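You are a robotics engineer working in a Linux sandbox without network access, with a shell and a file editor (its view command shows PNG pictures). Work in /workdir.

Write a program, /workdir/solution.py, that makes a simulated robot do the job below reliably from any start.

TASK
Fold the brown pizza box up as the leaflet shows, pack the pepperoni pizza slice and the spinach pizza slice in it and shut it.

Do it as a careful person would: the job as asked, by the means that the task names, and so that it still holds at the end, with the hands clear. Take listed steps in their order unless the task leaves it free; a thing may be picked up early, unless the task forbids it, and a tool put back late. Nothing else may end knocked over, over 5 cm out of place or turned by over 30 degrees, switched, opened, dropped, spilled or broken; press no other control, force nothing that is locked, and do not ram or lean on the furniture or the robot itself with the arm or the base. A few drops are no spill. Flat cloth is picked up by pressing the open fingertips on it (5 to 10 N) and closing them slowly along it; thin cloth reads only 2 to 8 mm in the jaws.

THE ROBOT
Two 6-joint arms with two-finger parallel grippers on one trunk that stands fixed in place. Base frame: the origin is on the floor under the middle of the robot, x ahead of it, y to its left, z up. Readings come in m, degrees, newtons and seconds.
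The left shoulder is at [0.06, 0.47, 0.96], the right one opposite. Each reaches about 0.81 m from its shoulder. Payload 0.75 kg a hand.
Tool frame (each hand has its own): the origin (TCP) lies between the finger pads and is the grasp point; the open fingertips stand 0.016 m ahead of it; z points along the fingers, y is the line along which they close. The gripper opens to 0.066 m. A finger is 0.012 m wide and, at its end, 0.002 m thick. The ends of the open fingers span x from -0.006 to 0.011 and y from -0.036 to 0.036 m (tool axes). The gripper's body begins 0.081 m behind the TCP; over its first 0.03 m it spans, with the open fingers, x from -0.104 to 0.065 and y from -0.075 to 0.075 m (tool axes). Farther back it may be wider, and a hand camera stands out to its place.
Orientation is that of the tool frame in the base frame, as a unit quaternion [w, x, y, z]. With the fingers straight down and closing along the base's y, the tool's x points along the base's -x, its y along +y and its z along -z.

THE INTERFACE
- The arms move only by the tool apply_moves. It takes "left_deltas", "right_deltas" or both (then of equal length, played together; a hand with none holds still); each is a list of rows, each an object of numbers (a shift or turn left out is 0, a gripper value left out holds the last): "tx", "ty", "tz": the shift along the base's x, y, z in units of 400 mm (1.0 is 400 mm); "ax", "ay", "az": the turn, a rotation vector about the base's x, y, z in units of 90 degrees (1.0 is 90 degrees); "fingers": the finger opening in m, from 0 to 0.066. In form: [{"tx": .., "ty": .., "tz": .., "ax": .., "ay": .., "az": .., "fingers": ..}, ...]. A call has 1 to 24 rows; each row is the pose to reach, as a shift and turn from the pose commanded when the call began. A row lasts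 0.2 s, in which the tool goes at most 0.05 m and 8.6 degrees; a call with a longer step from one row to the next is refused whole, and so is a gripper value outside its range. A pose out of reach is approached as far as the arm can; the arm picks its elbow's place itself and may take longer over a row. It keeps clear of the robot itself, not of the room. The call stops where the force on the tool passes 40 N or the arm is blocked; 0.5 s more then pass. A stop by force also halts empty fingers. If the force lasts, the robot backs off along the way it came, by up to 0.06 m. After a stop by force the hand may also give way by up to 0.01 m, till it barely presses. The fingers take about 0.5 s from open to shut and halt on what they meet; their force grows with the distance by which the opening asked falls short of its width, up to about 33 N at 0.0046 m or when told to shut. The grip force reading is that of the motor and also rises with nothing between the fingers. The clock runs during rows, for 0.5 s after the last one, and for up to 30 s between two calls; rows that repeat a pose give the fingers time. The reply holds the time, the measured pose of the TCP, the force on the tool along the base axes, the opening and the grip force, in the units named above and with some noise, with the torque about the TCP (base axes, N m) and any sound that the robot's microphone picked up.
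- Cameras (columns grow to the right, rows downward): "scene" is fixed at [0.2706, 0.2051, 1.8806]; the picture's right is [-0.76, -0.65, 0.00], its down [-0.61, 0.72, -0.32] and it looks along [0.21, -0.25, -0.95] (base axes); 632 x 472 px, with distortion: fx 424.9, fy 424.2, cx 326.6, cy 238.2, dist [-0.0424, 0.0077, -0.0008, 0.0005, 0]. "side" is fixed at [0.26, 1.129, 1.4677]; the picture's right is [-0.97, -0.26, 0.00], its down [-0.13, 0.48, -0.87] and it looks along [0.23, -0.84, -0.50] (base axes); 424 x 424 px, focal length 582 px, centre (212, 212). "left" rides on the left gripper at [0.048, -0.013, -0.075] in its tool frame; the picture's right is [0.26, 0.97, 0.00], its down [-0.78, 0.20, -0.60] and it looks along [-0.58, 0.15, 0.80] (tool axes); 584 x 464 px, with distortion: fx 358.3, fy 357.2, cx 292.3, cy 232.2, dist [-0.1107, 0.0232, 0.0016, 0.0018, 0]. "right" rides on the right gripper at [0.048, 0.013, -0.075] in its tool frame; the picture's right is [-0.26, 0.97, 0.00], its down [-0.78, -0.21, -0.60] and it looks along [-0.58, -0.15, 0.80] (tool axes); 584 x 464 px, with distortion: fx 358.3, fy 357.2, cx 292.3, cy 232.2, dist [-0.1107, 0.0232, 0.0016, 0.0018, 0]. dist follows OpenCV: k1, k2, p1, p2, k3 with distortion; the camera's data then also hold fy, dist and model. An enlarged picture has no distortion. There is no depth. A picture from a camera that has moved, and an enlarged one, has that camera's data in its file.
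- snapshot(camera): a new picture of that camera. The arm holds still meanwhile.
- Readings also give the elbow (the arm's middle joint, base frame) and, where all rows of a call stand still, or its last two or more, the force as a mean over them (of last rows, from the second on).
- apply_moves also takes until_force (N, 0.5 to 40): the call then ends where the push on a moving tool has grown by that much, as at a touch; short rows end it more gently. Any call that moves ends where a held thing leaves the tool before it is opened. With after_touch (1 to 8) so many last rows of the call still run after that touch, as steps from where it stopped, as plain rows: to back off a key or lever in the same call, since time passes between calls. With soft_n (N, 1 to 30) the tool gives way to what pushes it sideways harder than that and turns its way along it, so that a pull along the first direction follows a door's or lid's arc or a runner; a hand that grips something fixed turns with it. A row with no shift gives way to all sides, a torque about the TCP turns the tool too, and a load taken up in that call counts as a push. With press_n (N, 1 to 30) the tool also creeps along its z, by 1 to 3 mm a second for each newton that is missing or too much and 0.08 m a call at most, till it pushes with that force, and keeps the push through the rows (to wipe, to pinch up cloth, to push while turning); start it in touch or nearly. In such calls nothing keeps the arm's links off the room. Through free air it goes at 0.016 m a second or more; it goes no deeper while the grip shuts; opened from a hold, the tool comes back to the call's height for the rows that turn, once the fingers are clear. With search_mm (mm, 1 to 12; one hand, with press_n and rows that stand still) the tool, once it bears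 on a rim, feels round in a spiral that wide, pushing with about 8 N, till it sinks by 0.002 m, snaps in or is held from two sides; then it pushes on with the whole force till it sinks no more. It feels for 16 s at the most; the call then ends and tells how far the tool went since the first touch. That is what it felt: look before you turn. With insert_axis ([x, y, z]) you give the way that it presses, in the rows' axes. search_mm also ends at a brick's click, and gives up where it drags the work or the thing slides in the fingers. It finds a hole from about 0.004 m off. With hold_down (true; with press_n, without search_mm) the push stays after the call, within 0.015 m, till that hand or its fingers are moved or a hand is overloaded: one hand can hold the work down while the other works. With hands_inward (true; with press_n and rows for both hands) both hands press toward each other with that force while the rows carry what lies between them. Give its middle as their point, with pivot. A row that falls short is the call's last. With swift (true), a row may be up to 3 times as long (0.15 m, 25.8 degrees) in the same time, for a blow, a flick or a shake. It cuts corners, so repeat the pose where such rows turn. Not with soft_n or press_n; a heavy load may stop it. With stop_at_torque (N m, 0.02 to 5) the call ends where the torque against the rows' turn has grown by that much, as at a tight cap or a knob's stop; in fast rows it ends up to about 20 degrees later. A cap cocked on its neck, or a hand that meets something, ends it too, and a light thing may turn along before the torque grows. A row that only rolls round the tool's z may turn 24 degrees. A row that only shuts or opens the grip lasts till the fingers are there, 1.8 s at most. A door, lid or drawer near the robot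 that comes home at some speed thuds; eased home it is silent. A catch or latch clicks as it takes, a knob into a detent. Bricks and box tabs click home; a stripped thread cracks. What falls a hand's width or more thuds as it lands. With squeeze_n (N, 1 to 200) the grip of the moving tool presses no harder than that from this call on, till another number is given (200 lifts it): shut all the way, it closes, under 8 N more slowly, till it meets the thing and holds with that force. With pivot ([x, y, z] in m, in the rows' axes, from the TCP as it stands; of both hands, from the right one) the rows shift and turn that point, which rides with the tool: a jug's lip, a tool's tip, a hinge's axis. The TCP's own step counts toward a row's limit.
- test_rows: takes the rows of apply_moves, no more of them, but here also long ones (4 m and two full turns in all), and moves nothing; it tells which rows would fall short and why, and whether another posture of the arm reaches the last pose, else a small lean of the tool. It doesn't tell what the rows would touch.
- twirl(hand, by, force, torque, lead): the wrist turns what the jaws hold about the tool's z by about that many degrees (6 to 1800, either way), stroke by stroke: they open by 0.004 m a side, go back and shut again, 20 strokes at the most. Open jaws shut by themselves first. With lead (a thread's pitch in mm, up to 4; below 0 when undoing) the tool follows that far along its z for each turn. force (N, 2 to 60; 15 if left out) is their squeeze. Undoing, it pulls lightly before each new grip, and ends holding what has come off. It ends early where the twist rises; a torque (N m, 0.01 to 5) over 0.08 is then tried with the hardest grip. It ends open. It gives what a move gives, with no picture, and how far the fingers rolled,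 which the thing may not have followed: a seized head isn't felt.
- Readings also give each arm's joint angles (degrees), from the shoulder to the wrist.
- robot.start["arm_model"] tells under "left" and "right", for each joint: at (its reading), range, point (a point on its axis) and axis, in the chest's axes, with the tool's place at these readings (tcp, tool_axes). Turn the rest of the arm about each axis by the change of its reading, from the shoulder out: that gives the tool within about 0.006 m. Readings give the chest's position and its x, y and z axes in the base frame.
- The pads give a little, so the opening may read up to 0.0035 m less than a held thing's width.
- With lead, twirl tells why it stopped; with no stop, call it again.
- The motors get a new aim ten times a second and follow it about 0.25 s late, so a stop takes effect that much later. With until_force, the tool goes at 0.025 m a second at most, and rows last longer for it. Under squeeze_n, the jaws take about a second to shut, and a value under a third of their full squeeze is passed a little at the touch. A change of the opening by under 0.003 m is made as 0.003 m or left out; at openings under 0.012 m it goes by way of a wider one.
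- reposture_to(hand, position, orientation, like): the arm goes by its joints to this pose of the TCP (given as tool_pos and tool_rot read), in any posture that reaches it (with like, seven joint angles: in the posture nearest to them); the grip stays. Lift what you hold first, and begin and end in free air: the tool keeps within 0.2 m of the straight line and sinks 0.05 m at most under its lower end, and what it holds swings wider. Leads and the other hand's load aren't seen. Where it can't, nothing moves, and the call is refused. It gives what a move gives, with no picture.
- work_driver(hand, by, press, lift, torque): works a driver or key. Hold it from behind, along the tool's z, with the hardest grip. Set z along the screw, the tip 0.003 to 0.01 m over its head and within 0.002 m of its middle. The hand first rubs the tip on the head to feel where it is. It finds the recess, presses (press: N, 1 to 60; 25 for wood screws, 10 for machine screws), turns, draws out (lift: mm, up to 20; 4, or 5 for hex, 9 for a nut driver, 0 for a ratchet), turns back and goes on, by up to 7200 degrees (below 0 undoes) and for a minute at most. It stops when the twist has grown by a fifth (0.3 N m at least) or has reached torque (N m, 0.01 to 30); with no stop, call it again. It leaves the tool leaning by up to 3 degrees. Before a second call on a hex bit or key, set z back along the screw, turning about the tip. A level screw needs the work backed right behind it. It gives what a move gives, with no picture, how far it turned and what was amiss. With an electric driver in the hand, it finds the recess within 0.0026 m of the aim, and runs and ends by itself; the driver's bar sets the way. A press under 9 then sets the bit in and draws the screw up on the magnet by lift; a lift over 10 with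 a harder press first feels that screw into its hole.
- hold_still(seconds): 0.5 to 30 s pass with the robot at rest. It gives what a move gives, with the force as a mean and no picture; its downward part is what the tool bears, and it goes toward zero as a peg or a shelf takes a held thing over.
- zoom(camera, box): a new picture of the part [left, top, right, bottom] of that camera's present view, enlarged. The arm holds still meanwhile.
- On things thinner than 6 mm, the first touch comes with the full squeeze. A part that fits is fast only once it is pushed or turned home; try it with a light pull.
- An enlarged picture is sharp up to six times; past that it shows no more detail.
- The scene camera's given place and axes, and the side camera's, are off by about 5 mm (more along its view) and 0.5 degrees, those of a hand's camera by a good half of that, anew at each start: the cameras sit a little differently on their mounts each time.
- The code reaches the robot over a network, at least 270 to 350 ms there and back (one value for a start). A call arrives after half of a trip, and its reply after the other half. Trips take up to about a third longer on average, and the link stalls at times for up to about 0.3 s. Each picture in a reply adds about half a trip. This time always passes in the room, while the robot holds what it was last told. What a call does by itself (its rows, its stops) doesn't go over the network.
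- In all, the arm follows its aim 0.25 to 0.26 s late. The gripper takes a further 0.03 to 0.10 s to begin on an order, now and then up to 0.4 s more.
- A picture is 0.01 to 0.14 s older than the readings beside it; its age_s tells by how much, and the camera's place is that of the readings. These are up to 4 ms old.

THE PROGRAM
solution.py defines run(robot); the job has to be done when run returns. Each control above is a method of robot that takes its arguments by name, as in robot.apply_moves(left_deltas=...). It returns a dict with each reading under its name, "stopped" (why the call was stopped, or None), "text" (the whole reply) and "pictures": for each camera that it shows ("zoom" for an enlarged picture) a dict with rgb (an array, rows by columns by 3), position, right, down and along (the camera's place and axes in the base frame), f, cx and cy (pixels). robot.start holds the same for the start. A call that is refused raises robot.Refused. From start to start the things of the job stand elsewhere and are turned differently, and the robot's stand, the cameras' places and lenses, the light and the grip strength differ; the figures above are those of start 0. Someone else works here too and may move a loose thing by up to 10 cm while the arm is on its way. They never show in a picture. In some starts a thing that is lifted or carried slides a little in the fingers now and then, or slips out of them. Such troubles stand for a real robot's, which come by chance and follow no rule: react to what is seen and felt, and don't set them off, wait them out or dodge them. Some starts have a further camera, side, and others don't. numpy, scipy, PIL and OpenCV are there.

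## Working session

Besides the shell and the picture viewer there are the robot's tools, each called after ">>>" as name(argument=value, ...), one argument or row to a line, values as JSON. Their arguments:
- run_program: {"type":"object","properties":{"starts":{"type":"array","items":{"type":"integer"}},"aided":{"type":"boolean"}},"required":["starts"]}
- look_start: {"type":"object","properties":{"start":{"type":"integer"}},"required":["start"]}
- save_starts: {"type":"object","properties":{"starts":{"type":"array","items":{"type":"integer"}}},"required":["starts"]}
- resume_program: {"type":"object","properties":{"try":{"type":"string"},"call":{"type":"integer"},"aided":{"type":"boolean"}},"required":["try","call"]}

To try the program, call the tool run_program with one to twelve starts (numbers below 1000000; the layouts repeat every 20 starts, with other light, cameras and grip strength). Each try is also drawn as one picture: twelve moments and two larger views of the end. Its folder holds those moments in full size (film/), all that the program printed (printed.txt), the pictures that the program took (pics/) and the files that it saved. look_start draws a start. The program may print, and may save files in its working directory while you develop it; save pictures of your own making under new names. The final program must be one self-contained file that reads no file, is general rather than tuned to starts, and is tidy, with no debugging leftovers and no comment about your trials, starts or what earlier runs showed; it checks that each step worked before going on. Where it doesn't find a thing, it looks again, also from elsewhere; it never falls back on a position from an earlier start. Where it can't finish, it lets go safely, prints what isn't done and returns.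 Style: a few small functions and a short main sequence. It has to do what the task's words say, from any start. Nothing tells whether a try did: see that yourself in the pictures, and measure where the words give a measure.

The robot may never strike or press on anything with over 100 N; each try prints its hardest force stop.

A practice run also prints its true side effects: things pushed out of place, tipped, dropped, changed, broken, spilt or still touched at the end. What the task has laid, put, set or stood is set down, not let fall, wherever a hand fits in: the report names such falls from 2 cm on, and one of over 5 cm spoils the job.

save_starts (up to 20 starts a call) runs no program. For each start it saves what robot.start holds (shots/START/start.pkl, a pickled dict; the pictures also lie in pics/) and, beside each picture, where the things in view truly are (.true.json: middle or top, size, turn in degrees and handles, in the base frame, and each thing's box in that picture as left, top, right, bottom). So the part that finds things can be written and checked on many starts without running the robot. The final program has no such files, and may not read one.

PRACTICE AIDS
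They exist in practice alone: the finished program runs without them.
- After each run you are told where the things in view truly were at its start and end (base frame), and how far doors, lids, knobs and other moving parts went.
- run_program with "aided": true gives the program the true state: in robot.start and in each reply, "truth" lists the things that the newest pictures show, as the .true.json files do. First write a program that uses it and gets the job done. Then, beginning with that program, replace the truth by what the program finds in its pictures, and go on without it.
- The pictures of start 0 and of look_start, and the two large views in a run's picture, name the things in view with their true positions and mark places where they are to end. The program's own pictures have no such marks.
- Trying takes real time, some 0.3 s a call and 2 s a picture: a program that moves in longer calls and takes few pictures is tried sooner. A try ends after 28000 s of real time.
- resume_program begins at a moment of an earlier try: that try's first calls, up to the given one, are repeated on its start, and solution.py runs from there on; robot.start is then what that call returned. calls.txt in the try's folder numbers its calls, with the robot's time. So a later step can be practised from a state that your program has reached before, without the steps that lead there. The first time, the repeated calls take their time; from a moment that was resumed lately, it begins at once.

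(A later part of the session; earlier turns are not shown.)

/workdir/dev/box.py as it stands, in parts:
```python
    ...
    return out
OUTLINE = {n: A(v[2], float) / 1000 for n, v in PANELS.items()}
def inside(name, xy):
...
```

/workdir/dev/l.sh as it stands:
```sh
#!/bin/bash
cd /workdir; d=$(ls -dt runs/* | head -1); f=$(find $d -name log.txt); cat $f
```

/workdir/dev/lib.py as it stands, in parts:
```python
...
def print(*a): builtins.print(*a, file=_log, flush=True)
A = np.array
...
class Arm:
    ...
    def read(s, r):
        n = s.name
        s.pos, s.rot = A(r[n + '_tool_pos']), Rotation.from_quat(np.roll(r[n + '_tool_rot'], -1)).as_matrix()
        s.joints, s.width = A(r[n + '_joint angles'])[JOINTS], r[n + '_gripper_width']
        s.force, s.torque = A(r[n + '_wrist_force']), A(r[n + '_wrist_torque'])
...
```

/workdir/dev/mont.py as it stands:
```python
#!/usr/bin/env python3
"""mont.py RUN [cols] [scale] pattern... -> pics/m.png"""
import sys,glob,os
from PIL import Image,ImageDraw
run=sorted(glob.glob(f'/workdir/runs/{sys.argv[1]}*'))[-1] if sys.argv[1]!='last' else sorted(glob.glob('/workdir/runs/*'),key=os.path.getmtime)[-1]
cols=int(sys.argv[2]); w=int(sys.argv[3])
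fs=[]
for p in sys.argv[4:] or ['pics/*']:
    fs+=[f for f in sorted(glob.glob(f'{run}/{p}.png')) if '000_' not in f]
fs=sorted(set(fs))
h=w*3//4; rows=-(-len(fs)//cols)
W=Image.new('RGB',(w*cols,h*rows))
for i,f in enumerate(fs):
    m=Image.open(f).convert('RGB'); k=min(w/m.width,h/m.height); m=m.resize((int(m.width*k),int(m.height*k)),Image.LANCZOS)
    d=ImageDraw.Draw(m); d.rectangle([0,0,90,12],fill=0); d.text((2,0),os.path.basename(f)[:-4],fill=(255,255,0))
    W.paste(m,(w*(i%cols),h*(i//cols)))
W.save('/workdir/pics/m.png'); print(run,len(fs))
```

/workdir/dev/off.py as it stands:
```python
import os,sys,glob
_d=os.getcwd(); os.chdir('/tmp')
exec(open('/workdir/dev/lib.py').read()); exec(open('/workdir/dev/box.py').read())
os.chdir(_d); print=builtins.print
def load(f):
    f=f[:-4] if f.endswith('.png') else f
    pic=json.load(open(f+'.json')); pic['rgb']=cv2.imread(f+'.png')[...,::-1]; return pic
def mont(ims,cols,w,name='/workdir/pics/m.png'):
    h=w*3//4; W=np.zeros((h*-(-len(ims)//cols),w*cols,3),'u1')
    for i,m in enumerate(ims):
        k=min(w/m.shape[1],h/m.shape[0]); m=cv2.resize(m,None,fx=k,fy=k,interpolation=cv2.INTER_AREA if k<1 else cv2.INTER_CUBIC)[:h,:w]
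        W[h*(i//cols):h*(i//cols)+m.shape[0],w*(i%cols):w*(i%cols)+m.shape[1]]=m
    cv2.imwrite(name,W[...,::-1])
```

```bash
cd /workdir; python3 dev/an4.py | cut -c1-170; cat dev/e5.py; cat dev/an5.py | head -40
```

```text
start19 /010_left [ 0.42 -0.04  0.8 ] z [ 0.5 -0.3 -0.8] d [-1.7 -2.8  0.5] r [-0.2  0.2  1. ] | tool d [-3.2 -0.6 -0.4] r [-0.   0.4 -1. ] sd 1.3 108 0.01
start19 /023_left [0.44 0.09 0.84] z [ 0.2 -0.3 -0.9] d [-3.  -0.8  0.9] r [0.7 0.8 0.8] | tool d [-0.6 -3.  -1. ] r [ 0.3  1.  -0.9] sd 0.8 122 0.02
start19 /025_left [0.43 0.05 0.82] z [ 0.4 -0.5 -0.8] d [-2.4 -0.9  0.5] r [-0.1  0.3  0.5] | tool d [ 2.4 -0.7 -0.9] r [-0.2  0.  -0.6] sd 1.9 113 0.01
start19 /030_left [0.48 0.03 0.8 ] z [ 0.1 -0.2 -1. ] d [-4.6  1.   2. ] r [1.4 0.2 1.9] | tool d [-2.4 -3.7 -2.5] r [ 0.9  1.3 -1.8] sd 1.2 87 0.03
start19 080_right [ 0.45 -0.07  0.85] z [ 0.   0.1 -1. ] d [-3.6 -2.5  2.7] r [-2.2 -1.   4.2] | tool d [ 2.3  3.4 -3.1] r [ 0.6  2.2 -4.4] sd 0.7 155 0.03
start19 085_right [0.51 0.06 0.8 ] z [ 0.2  0.6 -0.8] d [-4.  -0.2  0.1] r [-3.  -2.7  4. ] | tool d [-3.4  1.9 -0.9] r [-2.   0.7 -5.3] sd 1.9 89 0.04
start19 087_right [ 0.51 -0.1   0.85] z [ 0.   0.2 -1. ] d [-0.1 -1.6  2.1] r [-2.7 -1.4  3.9] | tool d [ 0.5  1.1 -2.4] r [-2.   1.7 -4.2] sd 1.5 51 0.09
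start19 089_right [ 0.45 -0.05  0.86] z [ 0.5  0.4 -0.8] d [-4.2  1.2  2.9] r [-3.7 -2.1  3.6] | tool d [-3.3  1.  -4. ] r [-0.2  1.1 -5.4] sd 1.7 158 0.0
start19 092_right [ 0.55 -0.13  0.88] z [ 0.1  0.2 -1. ] d [-5.1 -3.5  4.5] r [-3.3 -1.   3.9] | tool d [ 1.3  4.8 -5.9] r [-0.5  2.7 -4.4] sd 1.8 186 0.02
start19 099_right [ 0.55 -0.12  0.8 ] z [ 0.1  0.3 -1. ] d [-2.4 -1.6  2.2] r [-3.  -1.2  4.3] | tool d [-0.9  2.1 -2.9] r [-1.8  1.6 -4.8] sd 1.3 92 0.05
start19 101_right [ 0.53 -0.09  0.82] z [ 0.4  0.4 -0.8] d [-7.8 -0.8  2.3] r [-3.4 -1.6  4.4] | tool d [-3.9  5.2 -5. ] r [-1.4  1.  -5.5] sd 1.3 152 0.02
start19 105_right [ 0.54 -0.1   0.81] z [ 0.3  0.4 -0.9] d [-7.8 -1.4  2.1] r [-3.4 -1.3  4.3] | tool d [-1.1  6.6 -4.8] r [-0.9  1.6 -5.3] sd 1.2 181 0.03
start39 /010_left [ 0.42 -0.04  0.81] z [ 0.5 -0.3 -0.8] d [ 1.2 -1.6 -1.7] r [-0.5  0.3  1.5] | tool d [-0.9  0.1  2.5] r [-0.1  0.5 -1.5] sd 1.4 108 0.03
start39 /023_left [0.43 0.09 0.84] z [ 0.2 -0.4 -0.9] d [-0.1 -1.3 -3.4] r [0.7 1.1 1.2] | tool d [ 0.1 -0.7  3.5] r [ 0.4  1.  -1.4] sd 0.7 117 0.01
start39 /025_left [0.43 0.05 0.82] z [ 0.4 -0.5 -0.8] d [-2.  -1.5 -1.6] r [-0.2  1.2  0.7] | tool d [ 2.7 -0.1  1.3] r [-0.4  0.6 -1.2] sd 1.8 110 0.01
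start39 /029_left [0.48 0.04 0.8 ] z [ 0.1 -0.2 -1. ] d [-2.9  1.9 -1.4] r [1.2 0.1 2.5] | tool d [-0.4 -3.6  0.8] r [ 0.6  1.3 -2.4] sd 1.2 69 0.02
start39 078_right [ 0.45 -0.07  0.85] z [ 0.   0.2 -1. ] d [-2.3  1.2 -0.4] r [-2.1 -1.4  3.9] | tool d [-0.9  2.4  0.5] r [ 1.   2.  -4.1] sd 0.6 148 0.01
start39 087_right [ 0.46 -0.06  0.86] z [ 0.5  0.4 -0.8] d [-3.1  6.3  0.7] r [-3.2 -2.3  3.5] | tool d [-7.   0.   0.2] r [ 0.2  0.7 -5.2] sd 2.0 154 0.01
start39 090_right [ 0.54 -0.13  0.88] z [ 0.1  0.2 -1. ] d [-4.5  0.8  1.6] r [-3.  -1.3  3.6] | tool d [-2.1  3.9 -2.1] r [-0.1  2.4 -4.1] sd 1.8 184 0.01
start39 099_right [ 0.53 -0.09  0.82] z [ 0.4  0.4 -0.8] d [-8.3  4.1  0.3] r [-3.  -1.7  4.2] | tool d [-7.8  4.8 -1.5] r [-1.   0.7 -5.3] sd 1.5 135 0.02
start39 103_right [ 0.54 -0.1   0.82] z [ 0.3  0.4 -0.9] d [-7.6  2.7  0.8] r [-3.1 -1.6  4. ] | tool d [-4.5  6.3 -2.2] r [-0.4  1.5 -5.1] sd 1.4 144 0.01
def run(robot):
    b=Bot(robot); rng=np.random.default_rng(2); rec=[]; con=[]
    c,B=boxframe(truth(robot.start))
    rec.append(('scene',robot.start['pictures']['scene'],None))
    for h,sg in (('left',1),('right',-1)):
        o='left' if h=='right' else 'right'; arm=b.arms[h]
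        b.move(**{o:([.3,-sg*.5,1.0],DOWN)},learn=True)
        for i in range(14):
            while True:
                p=c+B@A([rng.uniform(-.05,.13),rng.uniform(-.3,.1),rng.uniform(.06,.14)])
                az=np.degrees(np.arctan2(p[1]-sg*.47,p[0]-.06))+rng.uniform(-40,40)
                R=frame(tilt(az,rng.uniform(45,88)),Rz(az+rng.uniform(-90,90))@A([0,1,0]))
                q,m=arm.solve(p,R,arm.q)
                look=R@A([-.58,0,.8]); cp=p+R@A([.048,0,-.075]); hit=B.T@(cp+look*(.74-cp[2])/look[2]-c)
                if m<2e-4 and q[2]>35 and abs(q[4])<95 and abs(q[3])<110 and look[2]<-.4 and abs(hit[0])<.12 and -.33<hit[1]<.17: break
            b.move(**{h:(p,R,.066)},learn=True); b.show('',[h])
            rec.append((h,b.snap(h),(arm.pos,arm.rot,arm.joints)))
        for p,az,el in (([.5,sg*.4 if sg>0 else -.47,.74],0,85),([.62,.35,.74] if sg>0 else [.55,-.1,.743],-20 if sg>0 else 60,55)):
            R=frame(tilt(az,el),Rz(az)@A([0,1,0])); p=A(p)
            b.move(**{h:[(arm.goal[0]*[1,1,0]+[0,0,.92],),at(p+[0,0,.15],R),at(p+[0,0,.02],R)]},learn=True)
            b.move(**{h:at(p,R,push=[0,0,-5])},step=.005)
            for F in ([0,0,-15],[6,0,-15],[-6,0,-15],[0,0,-15],[0,6,-15],[0,-6,-15],[0,0,-15],[0,0,-25],[0,0,-5]):
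                b.move(**{h:at(p,R,push=F)},hold=3); b.show(str(F),[h])
                con.append((h,arm.cmd,arm.bias,arm.pos,arm.rot,arm.joints,arm.force,arm.torque,arm.forward(arm.joints)[2]))
            b.move(**{h:at(p+[0,0,.15],R)},learn=True)
    pickle.dump((robot.start['arm_model'],truth(robot.start),rec,con),open('rec.pkl','wb'))
exec(open('/workdir/dev/off.py').read())
con=pickle.load(open(sorted(glob.glob('runs/008*/rec.pkl'))[-1],'rb'))
E=[];T=[]
for h,cmd,bias,pos,rot,q,F,Tq,J in con:
    e=np.r_[cmd[0]-pos,angle_of(cmd[1]@rot.T)]-bias
    E.append(np.linalg.solve(J,e)); T.append(np.degrees(J[:3].T@F)+J[3:].T@Tq)
E=A(E).reshape(-1,9,6);T=A(T).reshape(-1,9,6)
for e,t in zip(E,T):
    e=np.radians(e-e.mean(0)); t=t-t.mean(0); print((-(e*t).sum(0)/(e*e).sum(0)).round(0), A([np.corrcoef(e[:,j],t[:,j])[0,1] for j in range(6)]).round(2))
numpy/_core/fromnumeric.py:3860: RuntimeWarning: Mean of empty slice.
  return _methods._mean(a, axis=axis, dtype=dtype,
numpy/_core/_methods.py:144: RuntimeWarning: invalid value encountered in scalar divide
  ret = ret.dtype.type(ret / rcount)
```

```bash
cd /workdir; python3 - <<'E'
exec(open('dev/off.py').read())
s=pickle.load(open('shots/19/start.pkl','rb'))
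for h in ('left','right'):
    a=Arm(h,s['arm_model'][h],s); print(h,a.range.tolist(),a.joints,a.pos); print(a.axis.round(2).tolist())
print([ (pickle.load(open(f'shots/{i}/start.pkl','rb'))['chest position']) for i in (0,3,7,12)])
for i in range(20):
    s=pickle.load(open(f'shots/{i}/start.pkl','rb'))
    T={}
    for f in glob.glob(f'shots/{i}/pics/*.true.json'):
        for t in json.load(open(f))['things']: T[t['name']]=t
    b=T.get('brown pizza box')
    print(i,b and (b['centre'][:2],(b['yaw']%360)-180),A(s['left_tool_pos']).round(2),A(s['right_tool_pos']).round(2),A(s['pictures']['scene']['position']).round(2),round(s['pictures']['scene']['f']), [(n,t.get('centre'),t.get('yaw')) for n,t in T.items() if 'slice' not in n and 'pizza box' not in n])
E
```

```text
left [[-175.0, 175.0], [-104.0, 70.0], [2.0, 178.0], [-175.0, 175.0], [-105.0, 126.0], [-175.0, 175.0]] [60.2 13.5 71.7  0.  95.7 60. ] [0.2707 0.1023 1.0635]
[[0.0, 0.0, -1.0], [0.87, 0.5, 0.0], [0.87, 0.5, 0.0], [-0.5, 0.86, -0.08], [0.87, 0.5, -0.0], [0.01, -0.01, 1.0]]
right [[-175.0, 175.0], [-104.0, 70.0], [2.0, 178.0], [-175.0, 175.0], [-105.0, 126.0], [-175.0, 175.0]] [-46.7   2.2  95.9   0.   83.5 -46.5] [ 0.3084 -0.7334  1.0154]
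[[0.0, 0.0, 1.0], [0.73, 0.69, 0.0], [0.73, 0.69, 0.0], [0.68, -0.72, -0.14], [0.73, 0.69, 0.0], [-0.02, 0.02, -1.0]]
[[0.0001, -0.0, 0.9598], [0.0, 0.0001, 0.9601], [-0.0001, 0.0002, 0.96], [0.0001, -0.0002, 0.9601]]
0 ([0.493, 0.231], -3.0) [0.27 0.11 1.08] [ 0.34 -0.7   1.03] [0.27 0.21 1.88] 425 []
1 ([0.552, 0.247], -12.0) [0.38 0.24 1.07] [ 0.32 -0.14  0.99] [ 0.33 -0.19  1.76] 399 [('serving board', [0.501, -0.242, 0.746], -94.0)]
2 ([0.478, 0.195], 3.0) [0.38 0.17 0.97] [ 0.37 -0.19  1.01] [0.29 0.26 1.75] 428 []
3 ([0.549, 0.26], -13.0) [0.38 0.26 1.04] [ 0.35 -0.69  1.01] [ 0.08 -0.29  2.24] 615 []
4 ([0.495, 0.246], -24.0) [0.27 0.11 1.07] [ 0.42 -0.76  1.01] [ 0.22 -0.09  1.97] 605 []
5 ([0.49, 0.255], -22.0) [0.36 0.21 1.05] [ 0.34 -0.7   1.03] [ 0.12 -0.3   1.89] 615 []
6 ([0.486, 0.247], -8.0) [0.36 0.22 0.99] [ 0.42 -0.77  0.98] [ 0.13 -0.12  2.3 ] 597 []
7 ([0.487, 0.234], -10.0) [0.33 0.14 1.03] [ 0.32 -0.72  0.97] [0.21 0.08 1.91] 615 []
8 ([0.479, 0.232], 5.0) [0.33 0.11 1.04] [ 0.32 -0.72  0.97] [0.18 0.01 2.29] 615 []
9 ([0.478, 0.203], 6.0) [0.37 0.19 1.03] [ 0.33 -0.71  0.98] [ 0.22 -0.25  1.92] 542 []
10 ([0.495, 0.232], -22.0) [0.37 0.2  1.02] [ 0.33 -0.12  1.01] [0.24 0.25 1.74] 526 [('serving board', [0.537, -0.267, 0.746], -119.0)]
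11 ([0.488, 0.227], -9.0) [0.37 0.19 1.02] [ 0.33 -0.71  1.02] [0.51 0.03 1.96] 615 []
12 ([0.466, 0.235], 1.0) [0.33 0.13 1.  ] [ 0.32 -0.73  1.02] [0.26 0.02 1.94] 590 []
13 ([0.491, 0.182], -1.0) [0.34 0.11 1.  ] [ 0.32 -0.72  1.03] [ 0.07 -0.08  2.23] 615 []
14 ([0.538, 0.237], -12.0) [0.32 0.14 1.06] [ 0.34 -0.1   1.03] [ 0.27 -0.05  1.76] 588 [('serving board', [0.544, -0.287, 0.746], -77.0)]
15 ([0.477, 0.23], -11.0) [0.31 0.16 1.07] [ 0.33 -0.71  1.04] [ 0.25 -0.1   1.95] 570 []
16 ([0.515, 0.257], -28.0) [0.44 0.31 1.01] [ 0.35 -0.69  1.  ] [ 0.31 -0.33  1.93] 524 []
17 ([0.48, 0.178], -11.0) [0.31 0.17 1.05] [ 0.33 -0.72  1.03] [ 0.56 -0.39  1.97] 603 []
18 ([0.499, 0.248], -2.0) [0.36 0.21 1.  ] [ 0.41 -0.77  0.97] [0.15 0.19 2.26] 615 []
19 ([0.475, 0.14], -2.0) [0.27 0.1  1.06] [ 0.31 -0.73  1.02] [0.3  0.15 1.86] 544 []
```

```bash
cd /workdir; cp dev/lib.py dev/lib1.py; cat > dev/dbg.py <<'E'
import json, pickle, builtins
_log = open('log.txt', 'w')
def print(*a): builtins.print(*a, file=_log, flush=True)
def truth(r): return {t['name'].replace('brown pizza box ', ''): t for t in r.get('truth', [])}
def angles(r): return {n: t['now'] for n, t in truth(r).items() if 'now' in t}
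def short(r): return ' '.join(f"{''.join(w[0] for w in n.split())}={v:.1f}" for n, v in sorted(angles(r).items()) if abs(v) > .5)
def boxframe(t):
    c = A(t['brown pizza box']['centre']); c[2] = 0.74
    return c, Rz(t['brown pizza box']['yaw'] - 180)
def show(b, tag='', hs=('left', 'right')):
    for h in hs:
        a = b.arms[h]; e = -a.error()
        print(f"[{b.calls}] {tag} {h[0]} p{a.pos} err{(e[:3] * 1000).round(1)} r{e[3:].round(1)} F{a.force} w{a.width}")
def peek(b, p, size=.35, cam='side', tag=''):
    b.zoom(cam, p, size); t = truth(b.reply); box = t.get('brown pizza box')
    print(f'[{b.calls}]', tag, short(b.reply), box and (box['centre'], box['yaw'] - 180, box['tilt']))
    return t
def save(b, name='state', **kw):
    r, b.robot = b.robot, None; rep, b.reply = b.reply, None
    pickle.dump((b.__dict__.copy() | {'arms': {h: a.__dict__ for h, a in b.arms.items()}, 'left': None, 'right': None}, kw), open(f'{name}.pkl', 'wb')); b.robot, b.reply = r, rep
    print('SAVED', name, 'at call', b.calls)
def restore(robot, blob):
    import base64, zlib
    d, kw = pickle.loads(zlib.decompress(base64.b64decode(blob)))
    b = Bot.__new__(Bot); b.__dict__.update(d); b.robot = robot; b.reply = robot.start
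    for h in list(b.arms):
        a = Arm.__new__(Arm); a.__dict__.update(b.arms[h]); b.arms[h] = a; setattr(b, h, a)
    return b, kw
E
cat > dev/lib.py <<'E'
import cv2
import numpy as np
from scipy.ndimage import gaussian_filter, map_coordinates
from scipy.optimize import least_squares
from scipy.spatial.transform import Rotation
np.set_printoptions(precision=4, suppress=True, linewidth=200)

def A(v): return np.array(v, float)
def unit(v): return A(v) / np.linalg.norm(v)
def turn(v): return cv2.Rodrigues(np.radians(A(v)))[0]
def angle_of(R): return np.degrees(Rotation.from_matrix(R).as_rotvec())
def Rz(a): return turn([0, 0, a])
def frame(z, y):
    z = unit(z); y = unit(y - z * (A(y) @ z)); return np.c_[np.cross(y, z), y, z]
def tilt(az, el):
    az, el = np.radians([az, el]); return A([np.cos(el) * np.cos(az), np.cos(el) * np.sin(az), -np.sin(el)])
DOWN = np.diag([-1., 1, -1])
UP = A([0, 0, 1])
TABLE = 0.74
TIP = 0.016
JOINTS = [0, 1, 3, 4, 5, 6]
LAG = A([.11, .58, .45, .13, .22, .1])
STIFF = A([72., 220, 170, 60, 65, 12])

class Failed(Exception): pass

def at(p, R, f=0., side=0, push=(0, 0, 0)):
    """pose that puts the finger tip (side -1/+1: that finger's pad, 0: middle) at p"""
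    return A(p) - R @ A([0, side * f / 2, TIP]), R, f, A(push)

class Arm:
    def __init__(s, name, model, reply):
        s.name = name
        s.axis, s.point, s.zero, s.range = (A(model[k])[JOINTS] for k in ('axis', 'point', 'at', 'range'))
        s.axis /= np.linalg.norm(s.axis, axis=1)[:, None]
        s.point += reply['chest position']
        s.tcp = A(model['tcp']) + reply['chest position'], Rotation.from_matrix(A(model['tool_axes']).T).as_matrix()
        s.shift, s.twist, s.bias = np.zeros(3), np.eye(3), np.zeros(6)
        s.read(reply); s.restart()
        s.fingers = s.width
    def read(s, r):
        n = s.name
        s.raw = A(r[n + '_tool_pos']), Rotation.from_quat(np.roll(r[n + '_tool_rot'], -1)).as_matrix()
        s.joints, s.width = A(r[n + '_joint angles'])[JOINTS], r[n + '_gripper_width']
        s.force, s.torque = A(r[n + '_wrist_force']), A(r[n + '_wrist_torque'])
    pos = property(lambda s: s.raw[0] + s.shift)
    rot = property(lambda s: s.twist @ s.raw[1])
    def restart(s):
        s.cmd, s.goal, s.q = s.raw, (s.pos, s.rot), s.joints.copy()
        s.play, s.push = np.zeros(6), np.zeros(3)
    def correct(s, shift, twist=np.eye(3)):
        s.shift, s.twist, s.goal = s.shift + shift, twist @ s.twist, (s.goal[0] + shift, twist @ s.goal[1])
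    def tip(s, side=0): return s.pos + s.rot @ A([0, side * s.width / 2, TIP])
    def forward(s, q):
        R, t, axes, points = np.eye(3), np.zeros(3), [], []
        for a, p, d in zip(s.axis, s.point, q - s.zero):
            axes.append(R @ a); points.append(R @ p + t)
            Q = turn(a * d); t = t + R @ (p - Q @ p); R = R @ Q
        p = R @ s.tcp[0] + t
        return p, R @ s.tcp[1], np.radians(np.c_[np.cross(axes, p - A(points)), np.degrees(axes)].T)
    def solve(s, p, R, q):
        w = A([1, 1, 1, .003, .003, .003])
        for _ in range(30):
            p0, R0, J = s.forward(q); e = np.r_[p - p0, angle_of(R @ R0.T)] * w
            if np.linalg.norm(e) < 1e-4: break
            J = J * w[:, None]
            d = np.linalg.solve(J.T @ J + 2e-8 * np.eye(6), J.T @ e)
            q = np.clip(q + d * min(1, 20 / max(abs(d).max(), 1e-9)), *s.range.T)
        return q, np.linalg.norm(e)
    def command(s, p, R, push):
        p, R = p - s.shift, s.twist.T @ R
        q, miss = s.solve(p, R, s.q)
        if miss > .002: print('MISS', s.name, p, round(miss, 4), q.round(0))
        s.play = np.clip(s.play + (q - s.q) / .15, -1, 1); s.q = q
        J = s.forward(q)[2]
        d = J @ (LAG * s.play + np.degrees(np.degrees(J[:3].T @ push) / STIFF)) + s.bias
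        return p + d[:3], turn(d[3:]) @ R
    def error(s): return np.r_[s.goal[0] - s.pos, angle_of(s.goal[1] @ s.rot.T)]

def between(a, b, f):
    return a[0] + f * (b[0] - a[0]), turn(f * angle_of(b[1] @ a[1].T)) @ a[1]
def rows_needed(a, b, step, degrees):
    return max(np.linalg.norm(b[0] - a[0]) / step, np.linalg.norm(angle_of(b[1] @ a[1].T)) / degrees, 1e-3)

class Bot:
    def __init__(s, robot):
        s.robot, s.reply, s.calls = robot, robot.start, 0
        s.arms = {h: Arm(h, robot.start['arm_model'][h], robot.start) for h in ('left', 'right')}
        s.left, s.right = s.arms['left'], s.arms['right']
        s.cams = {n: dict(p, rgb=None, shape=p['rgb'].shape) for n, p in robot.start['pictures'].items()}
    def call(s, name, **arguments):
        s.reply = getattr(s.robot, name)(**arguments); s.calls += 1
        for arm in s.arms.values(): arm.read(s.reply)
        extra = [l for l in s.reply['text'].split('\n') if not l.startswith(('t:', 'stops so far', 'left_', 'right_', 'chest', 'left joints', 'right joints'))]
        if extra and name == 'apply_moves': print('TEXT', s.calls, extra)
        return s.reply
    def move(s, step=0.035, degrees=6., hold=0, options={}, **paths):
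        """paths: hand -> list of (pos, R, fingers, push), played together, waypoint by waypoint"""
        paths = {h: (p if isinstance(p, list) else [p]) for h, p in paths.items()}
        rows = []
        for k in range(max(map(len, paths.values()))):
            legs = {}
            for h, p in paths.items():
                arm = s.arms[h]; now = arm.goal + (arm.fingers, arm.push)
                to = tuple(p[min(k, len(p) - 1)]) + (None,) * 3
                to = tuple(now[i] if to[i] is None else to[i] for i in range(4))
                legs[h] = now, to; arm.goal, arm.fingers, arm.push = (A(to[0]), to[1]), to[2], A(to[3])
            n = int(np.ceil(max(max(rows_needed(a, b, step, degrees), np.linalg.norm(b[3] - a[3]) / 3) for a, b in legs.values())))
            for f in np.arange(1, n + 1) / n:
                row = {h: s.arms[h].command(*between(a, b, f), a[3] + f * (b[3] - a[3])) + (b[2] if b[2] != a[2] and f * n < 1.5 else None,) for h, (a, b) in legs.items()}
                last = rows[-1] if rows else {h: s.arms[h].cmd for h in row}
                m = int(np.ceil(max(rows_needed(last[h], row[h], .047, 8.2) for h in row)))
                rows += [{h: between(last[h], row[h], j / m) + (None,) for h in row} for j in range(1, m)] + [row]
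        rows += [{h: r[:2] + (None,) for h, r in rows[-1].items()}] * hold
        for part in (rows[i:i + 24] for i in range(0, len(rows), 24)):
            deltas = {}
            for h in paths:
                p0, R0 = s.arms[h].cmd; s.arms[h].cmd = part[-1][h][:2]
                deltas[h + '_deltas'] = [dict(zip(('tx', 'ty', 'tz', 'ax', 'ay', 'az'), np.r_[(p - p0) / .4, angle_of(R @ R0.T) / 90].tolist()), **({} if f is None else {'fingers': float(np.clip(f, 0, .066))}))
                                         for p, R, f in (row[h] for row in part)]
            if s.call('apply_moves', **deltas, **options)['stopped']:
                print('STOP', s.calls, s.reply['stopped'])
                for h in paths: s.arms[h].restart()
                return False
        return True
    def reach(s, **paths):
        """a move through free air, after which the arms' remaining error is made up for"""
        ok = s.move(**paths)
        hands = [h for h in paths if h in s.arms]
        if ok:
            for h in hands: s.arms[h].bias = s.arms[h].bias + s.arms[h].error()
        return ok
    def touch(s, hand, height, side=0, limit=.012):
        """lowers the fingertip onto a surface of known height and takes that as the measure of its own"""
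        arm = s.arms[hand]; lag = []
        while arm.goal[0][2] - arm.pos[2] + arm.tip(side)[2] > height - limit:
            s.move(**{hand: (arm.goal[0] - .003 * UP,)}, step=.0015)
            lag.append(-arm.error()[2])
            if lag[-1] - min(lag + [.001]) > .0025:
                print('touch', hand, (A(lag) * 1000).round(1), 'off', round((height - arm.tip(side)[2]) * 1000, 1))
                arm.correct((height - arm.tip(side)[2]) * UP)
                return
        raise Failed('felt no surface')
    def snap(s, cam): return s.call('snapshot', camera=cam)['pictures'][cam]
    def zoom(s, cam, p, size):
        pic = s.cams[cam]
        d = A(p) - pic['position']; z = d @ pic['along']
        u = pic['cx'] + pic['f'] * (d @ pic['right']) / z; v = pic['cy'] + pic['f'] * (d @ pic['down']) / z
        H, W = pic['shape'][:2]; w = min(pic['f'] * size / z / 2, W / 2); h = w * H / W
        u = np.clip(u, w, W - w); v = np.clip(v, h, H - h)
        return s.call('zoom', camera=cam, box=[int(u - w), int(v - h), int(u + w), int(v + h)])['pictures']['zoom']
E
cat > dev/mk.sh <<'E'
#!/bin/bash
# mk.sh [-s RUN/state.pkl] files... -> solution.py
cd /workdir; blob=""
if [ "$1" = "-s" ]; then f=$(ls runs/$2*/$3.pkl | tail -1); blob=$(python3 -c "import base64,zlib;print('BLOB='+repr(base64.b64encode(zlib.compress(open('$f','rb').read())).decode()))"); shift 3; fi
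( cat dev/dbg.py dev/lib.py dev/box.py; echo "$blob"; cat "$@" ) > solution.py; python3 -m py_compile solution.py
E
sed -i 's/A(v\[2\], float)/A(v[2])/; s/A(pic\[.position.\], float)/A(pic["position"])/; s/A(pic\[.dist.\], float)/A(pic["dist"])/' dev/box.py
sed -i "s#exec(open('/workdir/dev/lib.py').read());#exec(open('/workdir/dev/dbg.py').read()); exec(open('/workdir/dev/lib.py').read());#" dev/off.py
cat > dev/e7.py <<'E'
def run(robot):
    b=Bot(robot); c,B=boxframe(truth(robot.start)); L,Rr=b.left,b.right
    W=lambda X,Y,Z=0: c+B@A([X,Y,Z])/1000
    L.correct(A([-.003,-.001,.001]),turn([.7,.8,.8])); Rr.correct(A([-.004,-.0015,.0025]),turn([-3,-1.3,4.2]))
    # left to a waiting place, right holds the base
    RL=frame(B@tilt(-90,70),B@A([1,0,0]))
    RH=frame(B@tilt(80,48),B@Rz(-10)@A([-1,0,0]))
    b.reach(left=at(W(120,120,200),frame(B@tilt(-45,70),B@Rz(-45)@A([0,1,0])),.066),right=([.42,-.35,.95],frame(tilt(30,70),Rz(30)@A([0,1,0])),0))
    b.reach(right=[at(W(10,-60,80),RH),at(W(20,0,40),RH)]); b.reach(right=at(W(20,0,12),RH),step=.01); show(b)
    b.touch('right',.743); b.move(right=at(W(20,0,3),RH,push=[0,0,-15])); show(b,'hold',['right'])
    b.reach(left=at(W(150,40,50),RL,.066,1)); b.reach(left=at(W(150,40,12),RL,.066,1),step=.01); show(b,'',['left']); print(L.joints,Rr.joints)
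    b.snap('left'); peek(b,W(0,0,20),.45)
    save(b,c=c,B=B)
E
dev/mk.sh dev/e7.py
```

```text
(no output)
```

>>> run_program(
  starts=[19],
  aided=true,
)

```text
start 19: the program crashed; ended at 16 s after 8 calls; force stops 0; side effects: none; picture: runs/009_start19/film.png
truly, at the start (base frame, m): brown pizza box middle [0.475, 0.14, 0.741], turned 178.0 degrees; pepperoni pizza slice middle [0.524, -0.323, 0.763], turned -61.0 degrees; brown pizza box inside top [0.475, 0.138, 0.743], turned 178.0 degrees; spinach pizza slice middle [0.645, -0.263, 0.763], turned -68.0 degrees; brown pizza box right side middle [0.359, 0.143, 0.741], turned to 0.0 degrees (shut 90.0, open 0.0); brown pizza box right back ear middle [0.356, 0.023, 0.741], turned to 0.0 degrees (shut 90.0, open 0.0); brown pizza box right front ear middle [0.363, 0.266, 0.741], turned to -0.0 degrees (shut 90.0, open 0.0); brown pizza box back wall middle [0.471, 0.019, 0.741], turned to -0.0 degrees (shut 90.0, open 0.0); brown pizza box right lid wing middle [0.362, -0.096, 0.741], turned to 0.0 degrees (shut 90.0, open 0.0); brown pizza box front wall middle [0.479, 0.261, 0.741], turned to -0.0 degrees (shut 90.0, open 0.0); brown pizza box wall top middle [0.479, 0.288, 0.741], turned to -0.0 degrees (shut 90.0, open 0.0); brown pizza box lid middle [0.468, -0.096, 0.741], turned to 0.0 degrees (shut 90.0, open 0.0); brown pizza box inner wall middle [0.48, 0.315, 0.741], turned to 0.0 degrees (shut 90.0, open 0.0)
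truly, at the end (base frame, m): brown pizza box middle [0.475, 0.14, 0.741], turned 178.0 degrees; pepperoni pizza slice middle [0.524, -0.323, 0.763], turned -61.0 degrees; brown pizza box inside top [0.475, 0.138, 0.743], turned 178.0 degrees; spinach pizza slice middle [0.645, -0.263, 0.763], turned -68.0 degrees; brown pizza box left side middle [0.59, 0.136, 0.741], turned to 0.0 degrees (shut 90.0, open 0.0); brown pizza box left front ear middle [0.594, 0.259, 0.741], turned to -0.0 degrees (shut 90.0, open 0.0); brown pizza box back wall middle [0.471, 0.019, 0.741], turned to -0.0 degrees (shut 90.0, open 0.0); brown pizza box right side middle [0.359, 0.143, 0.741], turned to 0.0 degrees (shut 90.0, open 0.0); brown pizza box front wall middle [0.479, 0.261, 0.741], turned to -0.0 degrees (shut 90.0, open 0.0); brown pizza box left back ear middle [0.587, 0.016, 0.741], turned to 0.0 degrees (shut 90.0, open 0.0); brown pizza box right back ear middle [0.356, 0.023, 0.741], turned to 0.0 degrees (shut 90.0, open 0.0); brown pizza box wall top middle [0.479, 0.288, 0.741], turned to -0.0 degrees (shut 90.0, open 0.0); brown pizza box inner wall middle [0.48, 0.315, 0.741], turned to 0.0 degrees (shut 90.0, open 0.0); brown pizza box right front ear middle [0.363, 0.266, 0.741], turned to -0.0 degrees (shut 90.0, open 0.0); brown pizza box lid middle [0.468, -0.096, 0.741], turned to 0.0 degrees (shut 90.0, open 0.0); brown pizza box left lid wing middle [0.573, -0.103, 0.741], turned to 0.0 degrees (shut 90.0, open 0.0)
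truly, parts that move: brown pizza box right side turns from 90 (shut) to 0 (open) degrees: 0 at the start, 0 to 0 on the way, 0 at the end; brown pizza box right back ear turns from 90 (shut) to 0 (open) degrees: 0 at the start, 0 to 0 on the way, 0 at the end; brown pizza box right front ear turns from 90 (shut) to 0 (open) degrees: -0 at the start, -0 to -0 on the way, -0 at the end; brown pizza box back wall turns from 90 (shut) to 0 (open) degrees: -0 at the start, -0 to -0 on the way, -0 at the end; brown pizza box right lid wing turns from 90 (shut) to 0 (open) degrees: 0 at the start, 0 to 0 on the way, 0 at the end; brown pizza box front wall turns from 90 (shut) to 0 (open) degrees: -0 at the start, -0 to -0 on the way, -0 at the end; brown pizza box wall top turns from 90 (shut) to 0 (open) degrees: -0 at the start, -0 to -0 on the way, -0 at the end; brown pizza box lid turns from 90 (shut) to 0 (open) degrees: 0 at the start, 0 to 0 on the way, 0 at the end
Traceback (most recent call last):
  File "solution.py", line 248, in run
    b.snap('left'); peek(b,W(0,0,20),.45)
    ~~~~~~^^^^^^^^
  File "solution.py", line 172, in snap
    def snap(s, cam): return s.call('snapshot', camera=cam)['pictures'][cam]
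                             ~~~~~~^^^^^^^^^^^^^^^^^^^^^^^^
  File "solution.py", line 121, in call
    for arm in s.arms.values(): arm.read(s.reply)
                                ~~~~~~~~^^^^^^^^^
  File "solution.py", line 71, in read
    s.raw = A(r[n + '_tool_pos']), Rotation.from_quat(np.roll(r[n + '_tool_rot'], -1)).as_matrix()
              ~^^^^^^^^^^^^^^^^^
KeyError: 'left_tool_pos'
```

```bash
cd /workdir; dev/l.sh; python3 dev/mont.py last 2 600
```

```text
MISS right [0.4927 0.1105 0.8027] 0.0084 [ 48.  70.  31.  29.  42. -41.]
MISS right [0.4968 0.1303 0.7894] 0.1789 [ 49.  70.   2.  21.  64. -27.]
TEXT 2 ['right hand out of reach, approached as far as the arm can: row 16 (row 16: joint 2 at its end (1 is at the shoulder); short by 0.026 m and 0.0 degrees)']
MISS right [0.4968 0.1303 0.7801] 0.1858 [ 49.  70.   2.  21.  65. -26.]
MISS right [0.4968 0.1303 0.7707] 0.1928 [ 49.  70.   2.  20.  66. -26.]
MISS right [0.4968 0.1303 0.7614] 0.1998 [ 49.  70.   2.  20.  67. -26.]
TEXT 3 ['right hand out of reach, approached as far as the arm can: row 1 (row 1: joint 2 at its end (1 is at the shoulder); short by 0.025 m and 0.0 degrees)']
[3]  l p[0.5951 0.2611 0.9491] err[-0.3  1.4 -5.9] r[-0.6  1.6  0.2] F[-11.3   3.2  -1.9] w0.0661
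[3]  r p[0.4852 0.1071 0.7917] err[ -7.6 -21.7  27.8] r[-0.1 -0.2  0.1] F[-13.5 -14.1   4.6] w0.0
MISS right [0.4968 0.1303 0.7604] 0.2006 [ 49.  70.   2.  20.  67. -25.]
MISS right [0.4968 0.1303 0.7594] 0.2013 [ 49.  70.   2.  20.  67. -25.]
MISS right [0.4968 0.1303 0.7584] 0.2021 [ 49.  70.   2.  20.  67. -25.]
TEXT 4 ['right hand out of reach, approached as far as the arm can: row 1 (row 1: joint 2 at its end (1 is at the shoulder); short by 0.035 m and 0.0 degrees)']
touch right [30.8] off -36.8
MISS right [0.4968 0.1303 0.7646] 0.1974 [ 49.  70.   2.  20.  67. -26.]
MISS right [0.4968 0.1303 0.7707] 0.1928 [ 49.  70.   2.  20.  66. -26.]
MISS right [0.4968 0.1303 0.7769] 0.1882 [ 49.  70.   2.  21.  65. -26.]
MISS right [0.4968 0.1303 0.783 ] 0.1836 [ 49.  70.   2.  21.  65. -26.]
MISS right [0.4968 0.1303 0.7892] 0.179 [ 49.  70.   2.  21.  64. -27.]
TEXT 5 ['right hand out of reach, approached as far as the arm can: row 2 (row 2: joint 2 at its end (1 is at the shoulder); short by 0.005 m and 1.0 degrees)']
[5] hold r p[0.4843 0.1056 0.7514] err[ -8.5 -23.2  -3.5] r[-0.7  0.3  0. ] F[-10.6  -9.5   4.4] w0.0
[7]  l p[0.5917 0.1803 0.7662] err[-1.8 -1.1 -0.8] r[ 0.2  0.2 -0.3] F[-2.2  0.8  3.3] w0.0661
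[ 22.2  62.7  45.2  20.9  66.  -78.6] [ 48.3  70.5  34.   30.5  39.3 -42.3]
/workdir/runs/009_start19 1
```

View /workdir/pics/m.png

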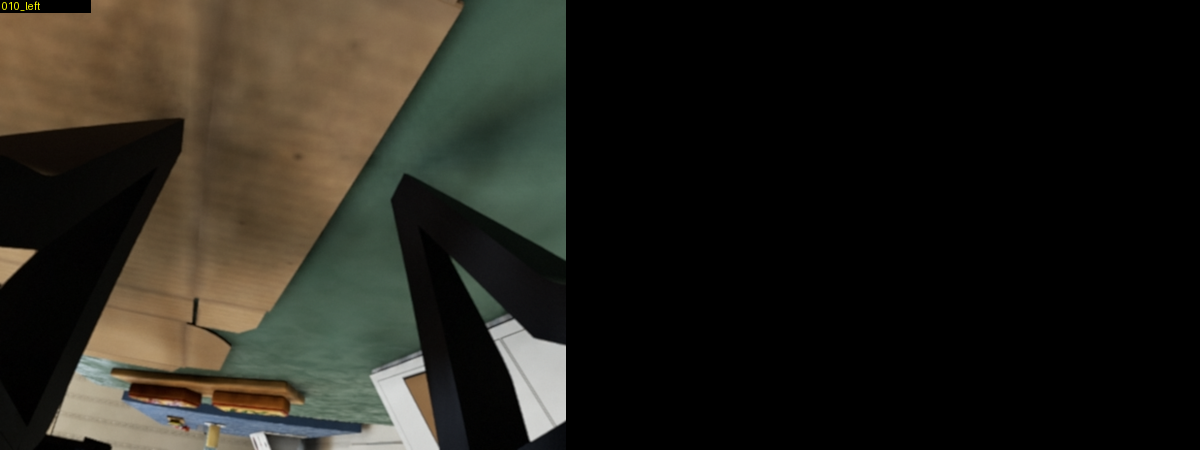

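```bash
cd /workdir; python3 - <<'E'
import re
s=open('dev/lib.py').read()
s=s.replace("        for arm in s.arms.values(): arm.read(s.reply)\n","        if 'left_tool_pos' in s.reply:\n            for arm in s.arms.values(): arm.read(s.reply)\n")
s=s.replace("        if miss > .002: print('MISS', s.name, p, round(miss, 4), q.round(0))\n","        if miss > .002: raise Failed(f'the {s.name} hand does not reach {p.round(3)} {q.round(0)}')\n")
s=s.replace("""            d = np.linalg.solve(J.T @ J + 2e-8 * np.eye(6), J.T @ e)
""","""            d = np.linalg.solve(J.T @ J + 2e-8 * np.eye(6), J.T @ e)
            J = J * ((q + d > s.range[:, 0]) & (q + d < s.range[:, 1]) | (q > s.range[:, 0]) & (q < s.range[:, 1]))
            d = np.linalg.solve(J.T @ J + 2e-8 * np.eye(6), J.T @ e)
""")
open('dev/lib.py','w').write(s)
E
python3 - <<'E'
exec(open('/workdir/dev/off.py').read())
s=pickle.load(open('/workdir/shots/19/start.pkl','rb'))
a=Arm('left',s['arm_model']['left'],s)
for z in (.74,.79,.85):
  out=[]
  for el in (90,80,70,60,50,45,40,30):
    q=A([0,30,70,0,60,0]); R=frame(tilt(0,el),[0,1,0])
    for r in np.arange(.45,.85,.004):
        q,m=a.solve(at([.06+r,.47,z],R)[0],R,q)
        if m>3e-4: break
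        last=r,q
    out.append(f'{el}:{last[0]:.3f}')
  print(z,out,last[1].round())
E
```

```text
0.74 ['90:0.598', '80:0.634', '70:0.666', '60:0.698', '50:0.722', '45:0.730', '40:0.738', '30:0.742'] [-0. 70. 53. -0. -2.  0.]
0.79 ['90:0.602', '80:0.638', '70:0.674', '60:0.706', '50:0.734', '45:0.746', '40:0.754', '30:0.766'] [-0. 69. 43.  0.  8. -0.]
0.85 ['90:0.594', '80:0.634', '70:0.670', '60:0.706', '50:0.738', '45:0.754', '40:0.766', '30:0.782'] [-0. 68. 33.  0. 19. -0.]
```

```bash
cd /workdir; cat > dev/e7.py <<'E'
def run(robot):
    b=Bot(robot); c,B=boxframe(truth(robot.start)); L,Rr=b.left,b.right
    W=lambda X,Y,Z=0: c+B@A([X,Y,Z])/1000
    L.correct(A([-.003,-.001,.001]),turn([.7,.8,.8])); Rr.correct(A([-.004,-.0015,.0025]),turn([-3,-1.3,4.2]))
    R0=frame(tilt(-90,72),[1,0,0]); RL=lambda phi: B@turn([0,-phi,0])@R0
    Y=30
    b.reach(left=at(W(120,120,200),frame(B@tilt(-45,70),B@Rz(-45)@A([0,1,0])),.066))
    b.reach(left=at(W(145,Y,50),RL(-5),.066,1)); b.reach(left=at(W(145,Y,10),RL(-5),.066,1),step=.01); show(b,'',['left']); print(L.joints)
    b.touch('left',.74,1)
    b.move(left=at(W(145,Y,0),RL(-5),.066,1,[0,0,-12])); show(b,'',['left'])
    b.snap('left'); peek(b,W(100,0,20),.25)
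    save(b,c=c,B=B)
    P=[0,0,-12]
    def g(phi,f,cmd=None):
        p,R,_,_=at(W(139.6-f*1000,Y,3),RL(phi),f,-1)
        return p,R,cmd or f,A(P)
    b.move(left=[g(-4,.063),g(-2.5,.06),g(-1,.057),g(1,.054,.05),g(3,.054,.05),g(5,.054,.05),g(7,.054,.05)],options=dict(squeeze_n=6)); show(b,'',['left'])
    peek(b,W(100,0,20),.25)
    for phi in (15,25,35,45,52):
        b.move(left=g(phi,L.width,.05),degrees=2); show(b,str(phi),['left']); peek(b,W(100,0,20),.25)
    b.move(left=(None,None,.066,A([0,0,-5])),hold=3); peek(b,W(100,0,20),.25)
    b.move(left=(L.goal[0]-L.goal[1][:,2]*.05,None,None,A([0,0,0]))); peek(b,W(100,0,20),.25)
    b.call('hold_still',seconds=10); peek(b,W(100,0,20),.25)
    save(b,'s2',c=c,B=B)
E
dev/mk.sh dev/e7.py
```

```text
(no output)
```

>>> run_program(
  starts=[19],
  aided=true,
)

```text
start 19: the program ran to its end; ended at 43 s after 26 calls; force stops 0; side effects: none; picture: runs/010_start19/film.png
truly, at the start (base frame, m): brown pizza box middle [0.475, 0.14, 0.741], turned 178.0 degrees; pepperoni pizza slice middle [0.524, -0.323, 0.763], turned -61.0 degrees; brown pizza box inside top [0.475, 0.138, 0.743], turned 178.0 degrees; spinach pizza slice middle [0.645, -0.263, 0.763], turned -68.0 degrees; brown pizza box right side middle [0.359, 0.143, 0.741], turned to 0.0 degrees (shut 90.0, open 0.0); brown pizza box right back ear middle [0.356, 0.023, 0.741], turned to 0.0 degrees (shut 90.0, open 0.0); brown pizza box right front ear middle [0.363, 0.266, 0.741], turned to -0.0 degrees (shut 90.0, open 0.0); brown pizza box back wall middle [0.471, 0.019, 0.741], turned to -0.0 degrees (shut 90.0, open 0.0); brown pizza box right lid wing middle [0.362, -0.096, 0.741], turned to 0.0 degrees (shut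 90.0, open 0.0); brown pizza box front wall middle [0.479, 0.261, 0.741], turned to -0.0 degrees (shut 90.0, open 0.0); brown pizza box wall top middle [0.479, 0.288, 0.741], turned to -0.0 degrees (shut 90.0, open 0.0); brown pizza box lid middle [0.468, -0.096, 0.741], turned to 0.0 degrees (shut 90.0, open 0.0); brown pizza box inner wall middle [0.48, 0.315, 0.741], turned to 0.0 degrees (shut 90.0, open 0.0)
truly, at the end (base frame, m): brown pizza box middle [0.478, 0.137, 0.741], turned 178.0 degrees; pepperoni pizza slice middle [0.524, -0.323, 0.763], turned -61.0 degrees; brown pizza box inside top [0.478, 0.136, 0.743], turned 178.0 degrees; spinach pizza slice middle [0.645, -0.263, 0.763], turned -68.0 degrees; brown pizza box left side middle [0.593, 0.133, 0.742], turned to 0.2 degrees (shut 90.0, open 0.0); brown pizza box left front ear middle [0.598, 0.256, 0.742], turned to 0.0 degrees (shut 90.0, open 0.0); brown pizza box front wall middle [0.482, 0.258, 0.742], turned to 0.1 degrees (shut 90.0, open 0.0); brown pizza box wall top middle [0.483, 0.286, 0.742], turned to -0.0 degrees (shut 90.0, open 0.0); brown pizza box inner wall middle [0.484, 0.312, 0.742], turned to -0.0 degrees (shut 90.0, open 0.0); brown pizza box left back ear middle [0.589, 0.013, 0.742], turned to 0.0 degrees (shut 90.0, open 0.0); brown pizza box back wall middle [0.473, 0.017, 0.742], turned to 0.0 degrees (shut 90.0, open 0.0); brown pizza box right side middle [0.362, 0.142, 0.741], turned to -0.0 degrees (shut 90.0, open 0.0); brown pizza box right front ear middle [0.367, 0.264, 0.742], turned to 0.1 degrees (shut 90.0, open 0.0); brown pizza box right back ear middle [0.358, 0.022, 0.742], turned to 0.1 degrees (shut 90.0, open 0.0); leaflet middle [0.842, 0.126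, 0.873], turned -93.0 degrees; brown pizza box left lid wing middle [0.575, -0.106, 0.742], turned to 0.1 degrees (shut 90.0, open 0.0)
truly, parts that move: brown pizza box right side turns from 90 (shut) to 0 (open) degrees: 0 at the start, 0 to 0 on the way, -0 at the end; brown pizza box right back ear turns from 90 (shut) to 0 (open) degrees: 0 at the start, 0 to 0.1 on the way, 0.1 at the end; brown pizza box right front ear turns from 90 (shut) to 0 (open) degrees: -0 at the start, -0 to 0.1 on the way, 0.1 at the end; brown pizza box back wall turns from 90 (shut) to 0 (open) degrees: -0 at the start, -0 to 0.1 on the way, 0 at the end; brown pizza box right lid wing turns from 90 (shut) to 0 (open) degrees: 0 at the start, 0 to 0 on the way, 0 at the end; brown pizza box front wall turns from 90 (shut) to 0 (open) degrees: -0 at the start, -0 to 0.1 on the way, 0.1 at the end; brown pizza box wall top turns from 90 (shut) to 0 (open) degrees: -0 at the start, -0 to -0 on the way, -0 at the end; brown pizza box lid turns from 90 (shut) to 0 (open) degrees: 0 at the start, 0 to 0 on the way, 0 at the end
```

```bash
cd /workdir; dev/l.sh; python3 dev/mont.py last 4 400
```

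```text
[3]  l p[0.5859 0.172  0.7669] err[-3.7  1.  -1.1] r[ 0.3  0.1 -0. ] F[ 4.9 -1.9  2.5] w0.0661
[ 23.3  68.3  33.4  19.2  76.4 -73.2]
touch left [-1.5  1.3] off -5.3
TEXT 6 ['left hand out of reach, approached as far as the arm can: row 2 (row 2: joint 2 at its end (1 is at the shoulder); short by 0.006 m and 1.0 degrees)']
[6]  l p[0.5893 0.1706 0.7579] err[-0.3 -0.4 -0.1] r[-0.2 -0.2  0.1] F[-16.3   7.4   7.4] w0.0654
[8]   ([0.475, 0.14, 0.741], -2.0, 0)
SAVED state at call 8
[9]  l p[0.5828 0.1722 0.7604] err[-3.9  1.1 -1. ] r[-0.2  0.8 -0.4] F[10.8 -5.1  4.5] w0.0505
[10]   ([0.477, 0.14, 0.741], -2.0, 0)
[11] 15 l p[0.5808 0.1725 0.7638] err[-4.9  1.4 -0.4] r[-0.3  0.7 -0.5] F[ 8.9 -3.4  5.8] w0.0505
[12]   ([0.478, 0.139, 0.741], -2.0, 0)
[13] 25 l p[0.5762 0.1732 0.7672] err[-5.5  2.  -0.3] r[-0.1  0.5 -1.4] F[ 7.8 -2.8  4.9] w0.0498
[14]   ([0.478, 0.139, 0.741], -2.0, 0)
[15] 35 l p[0.5719 0.1742 0.7697] err[-5.7  2.8 -0. ] r[ 0.4  0.8 -1.3] F[ 5.4 -1.1  5. ] w0.0498
[16]   ([0.478, 0.139, 0.741], -2.0, 0)
TEXT 17 ["left hand out of reach, approached as far as the arm can: row 4 (row 4: the arm can't take that pose from this posture; short by 0.002 m and 3.0 degrees)"]
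[17] 45 l p[0.5716 0.1734 0.771 ] err[-1.2  1.8 -0.4] r[ 0.8  6.3 -1.2] F[3.9 0.5 3. ] w0.0494
[18]   ([0.48, 0.138, 0.741], -2.0, 0)
TEXT 19 ["left hand out of reach, approached as far as the arm can: row 1 (row 1: the arm can't take that pose from this posture; short by 0.004 m and 1.0 degrees)"]
[19] 52 l p[0.5715 0.1734 0.7711] err[ 1.9  1.7 -0.7] r[ 1.2 13.3 -1.2] F[4.8 0.7 2.4] w0.0494
[20]   ([0.48, 0.138, 0.741], -2.0, 0)
[22]   ([0.478, 0.138, 0.741], -2.0, 0)
TEXT 23 ['left hand out of reach, approached as far as the arm can: row 2 (row 2: joint 6 at its end (1 is at the shoulder); short by 0.009 m and 1.0 degrees)']
[24]   ([0.478, 0.137, 0.741], -2.0, 0)
[26]   ([0.478, 0.137, 0.741], -2.0, 0)
SAVED s2 at call 26
/workdir/runs/010_start19 11
```

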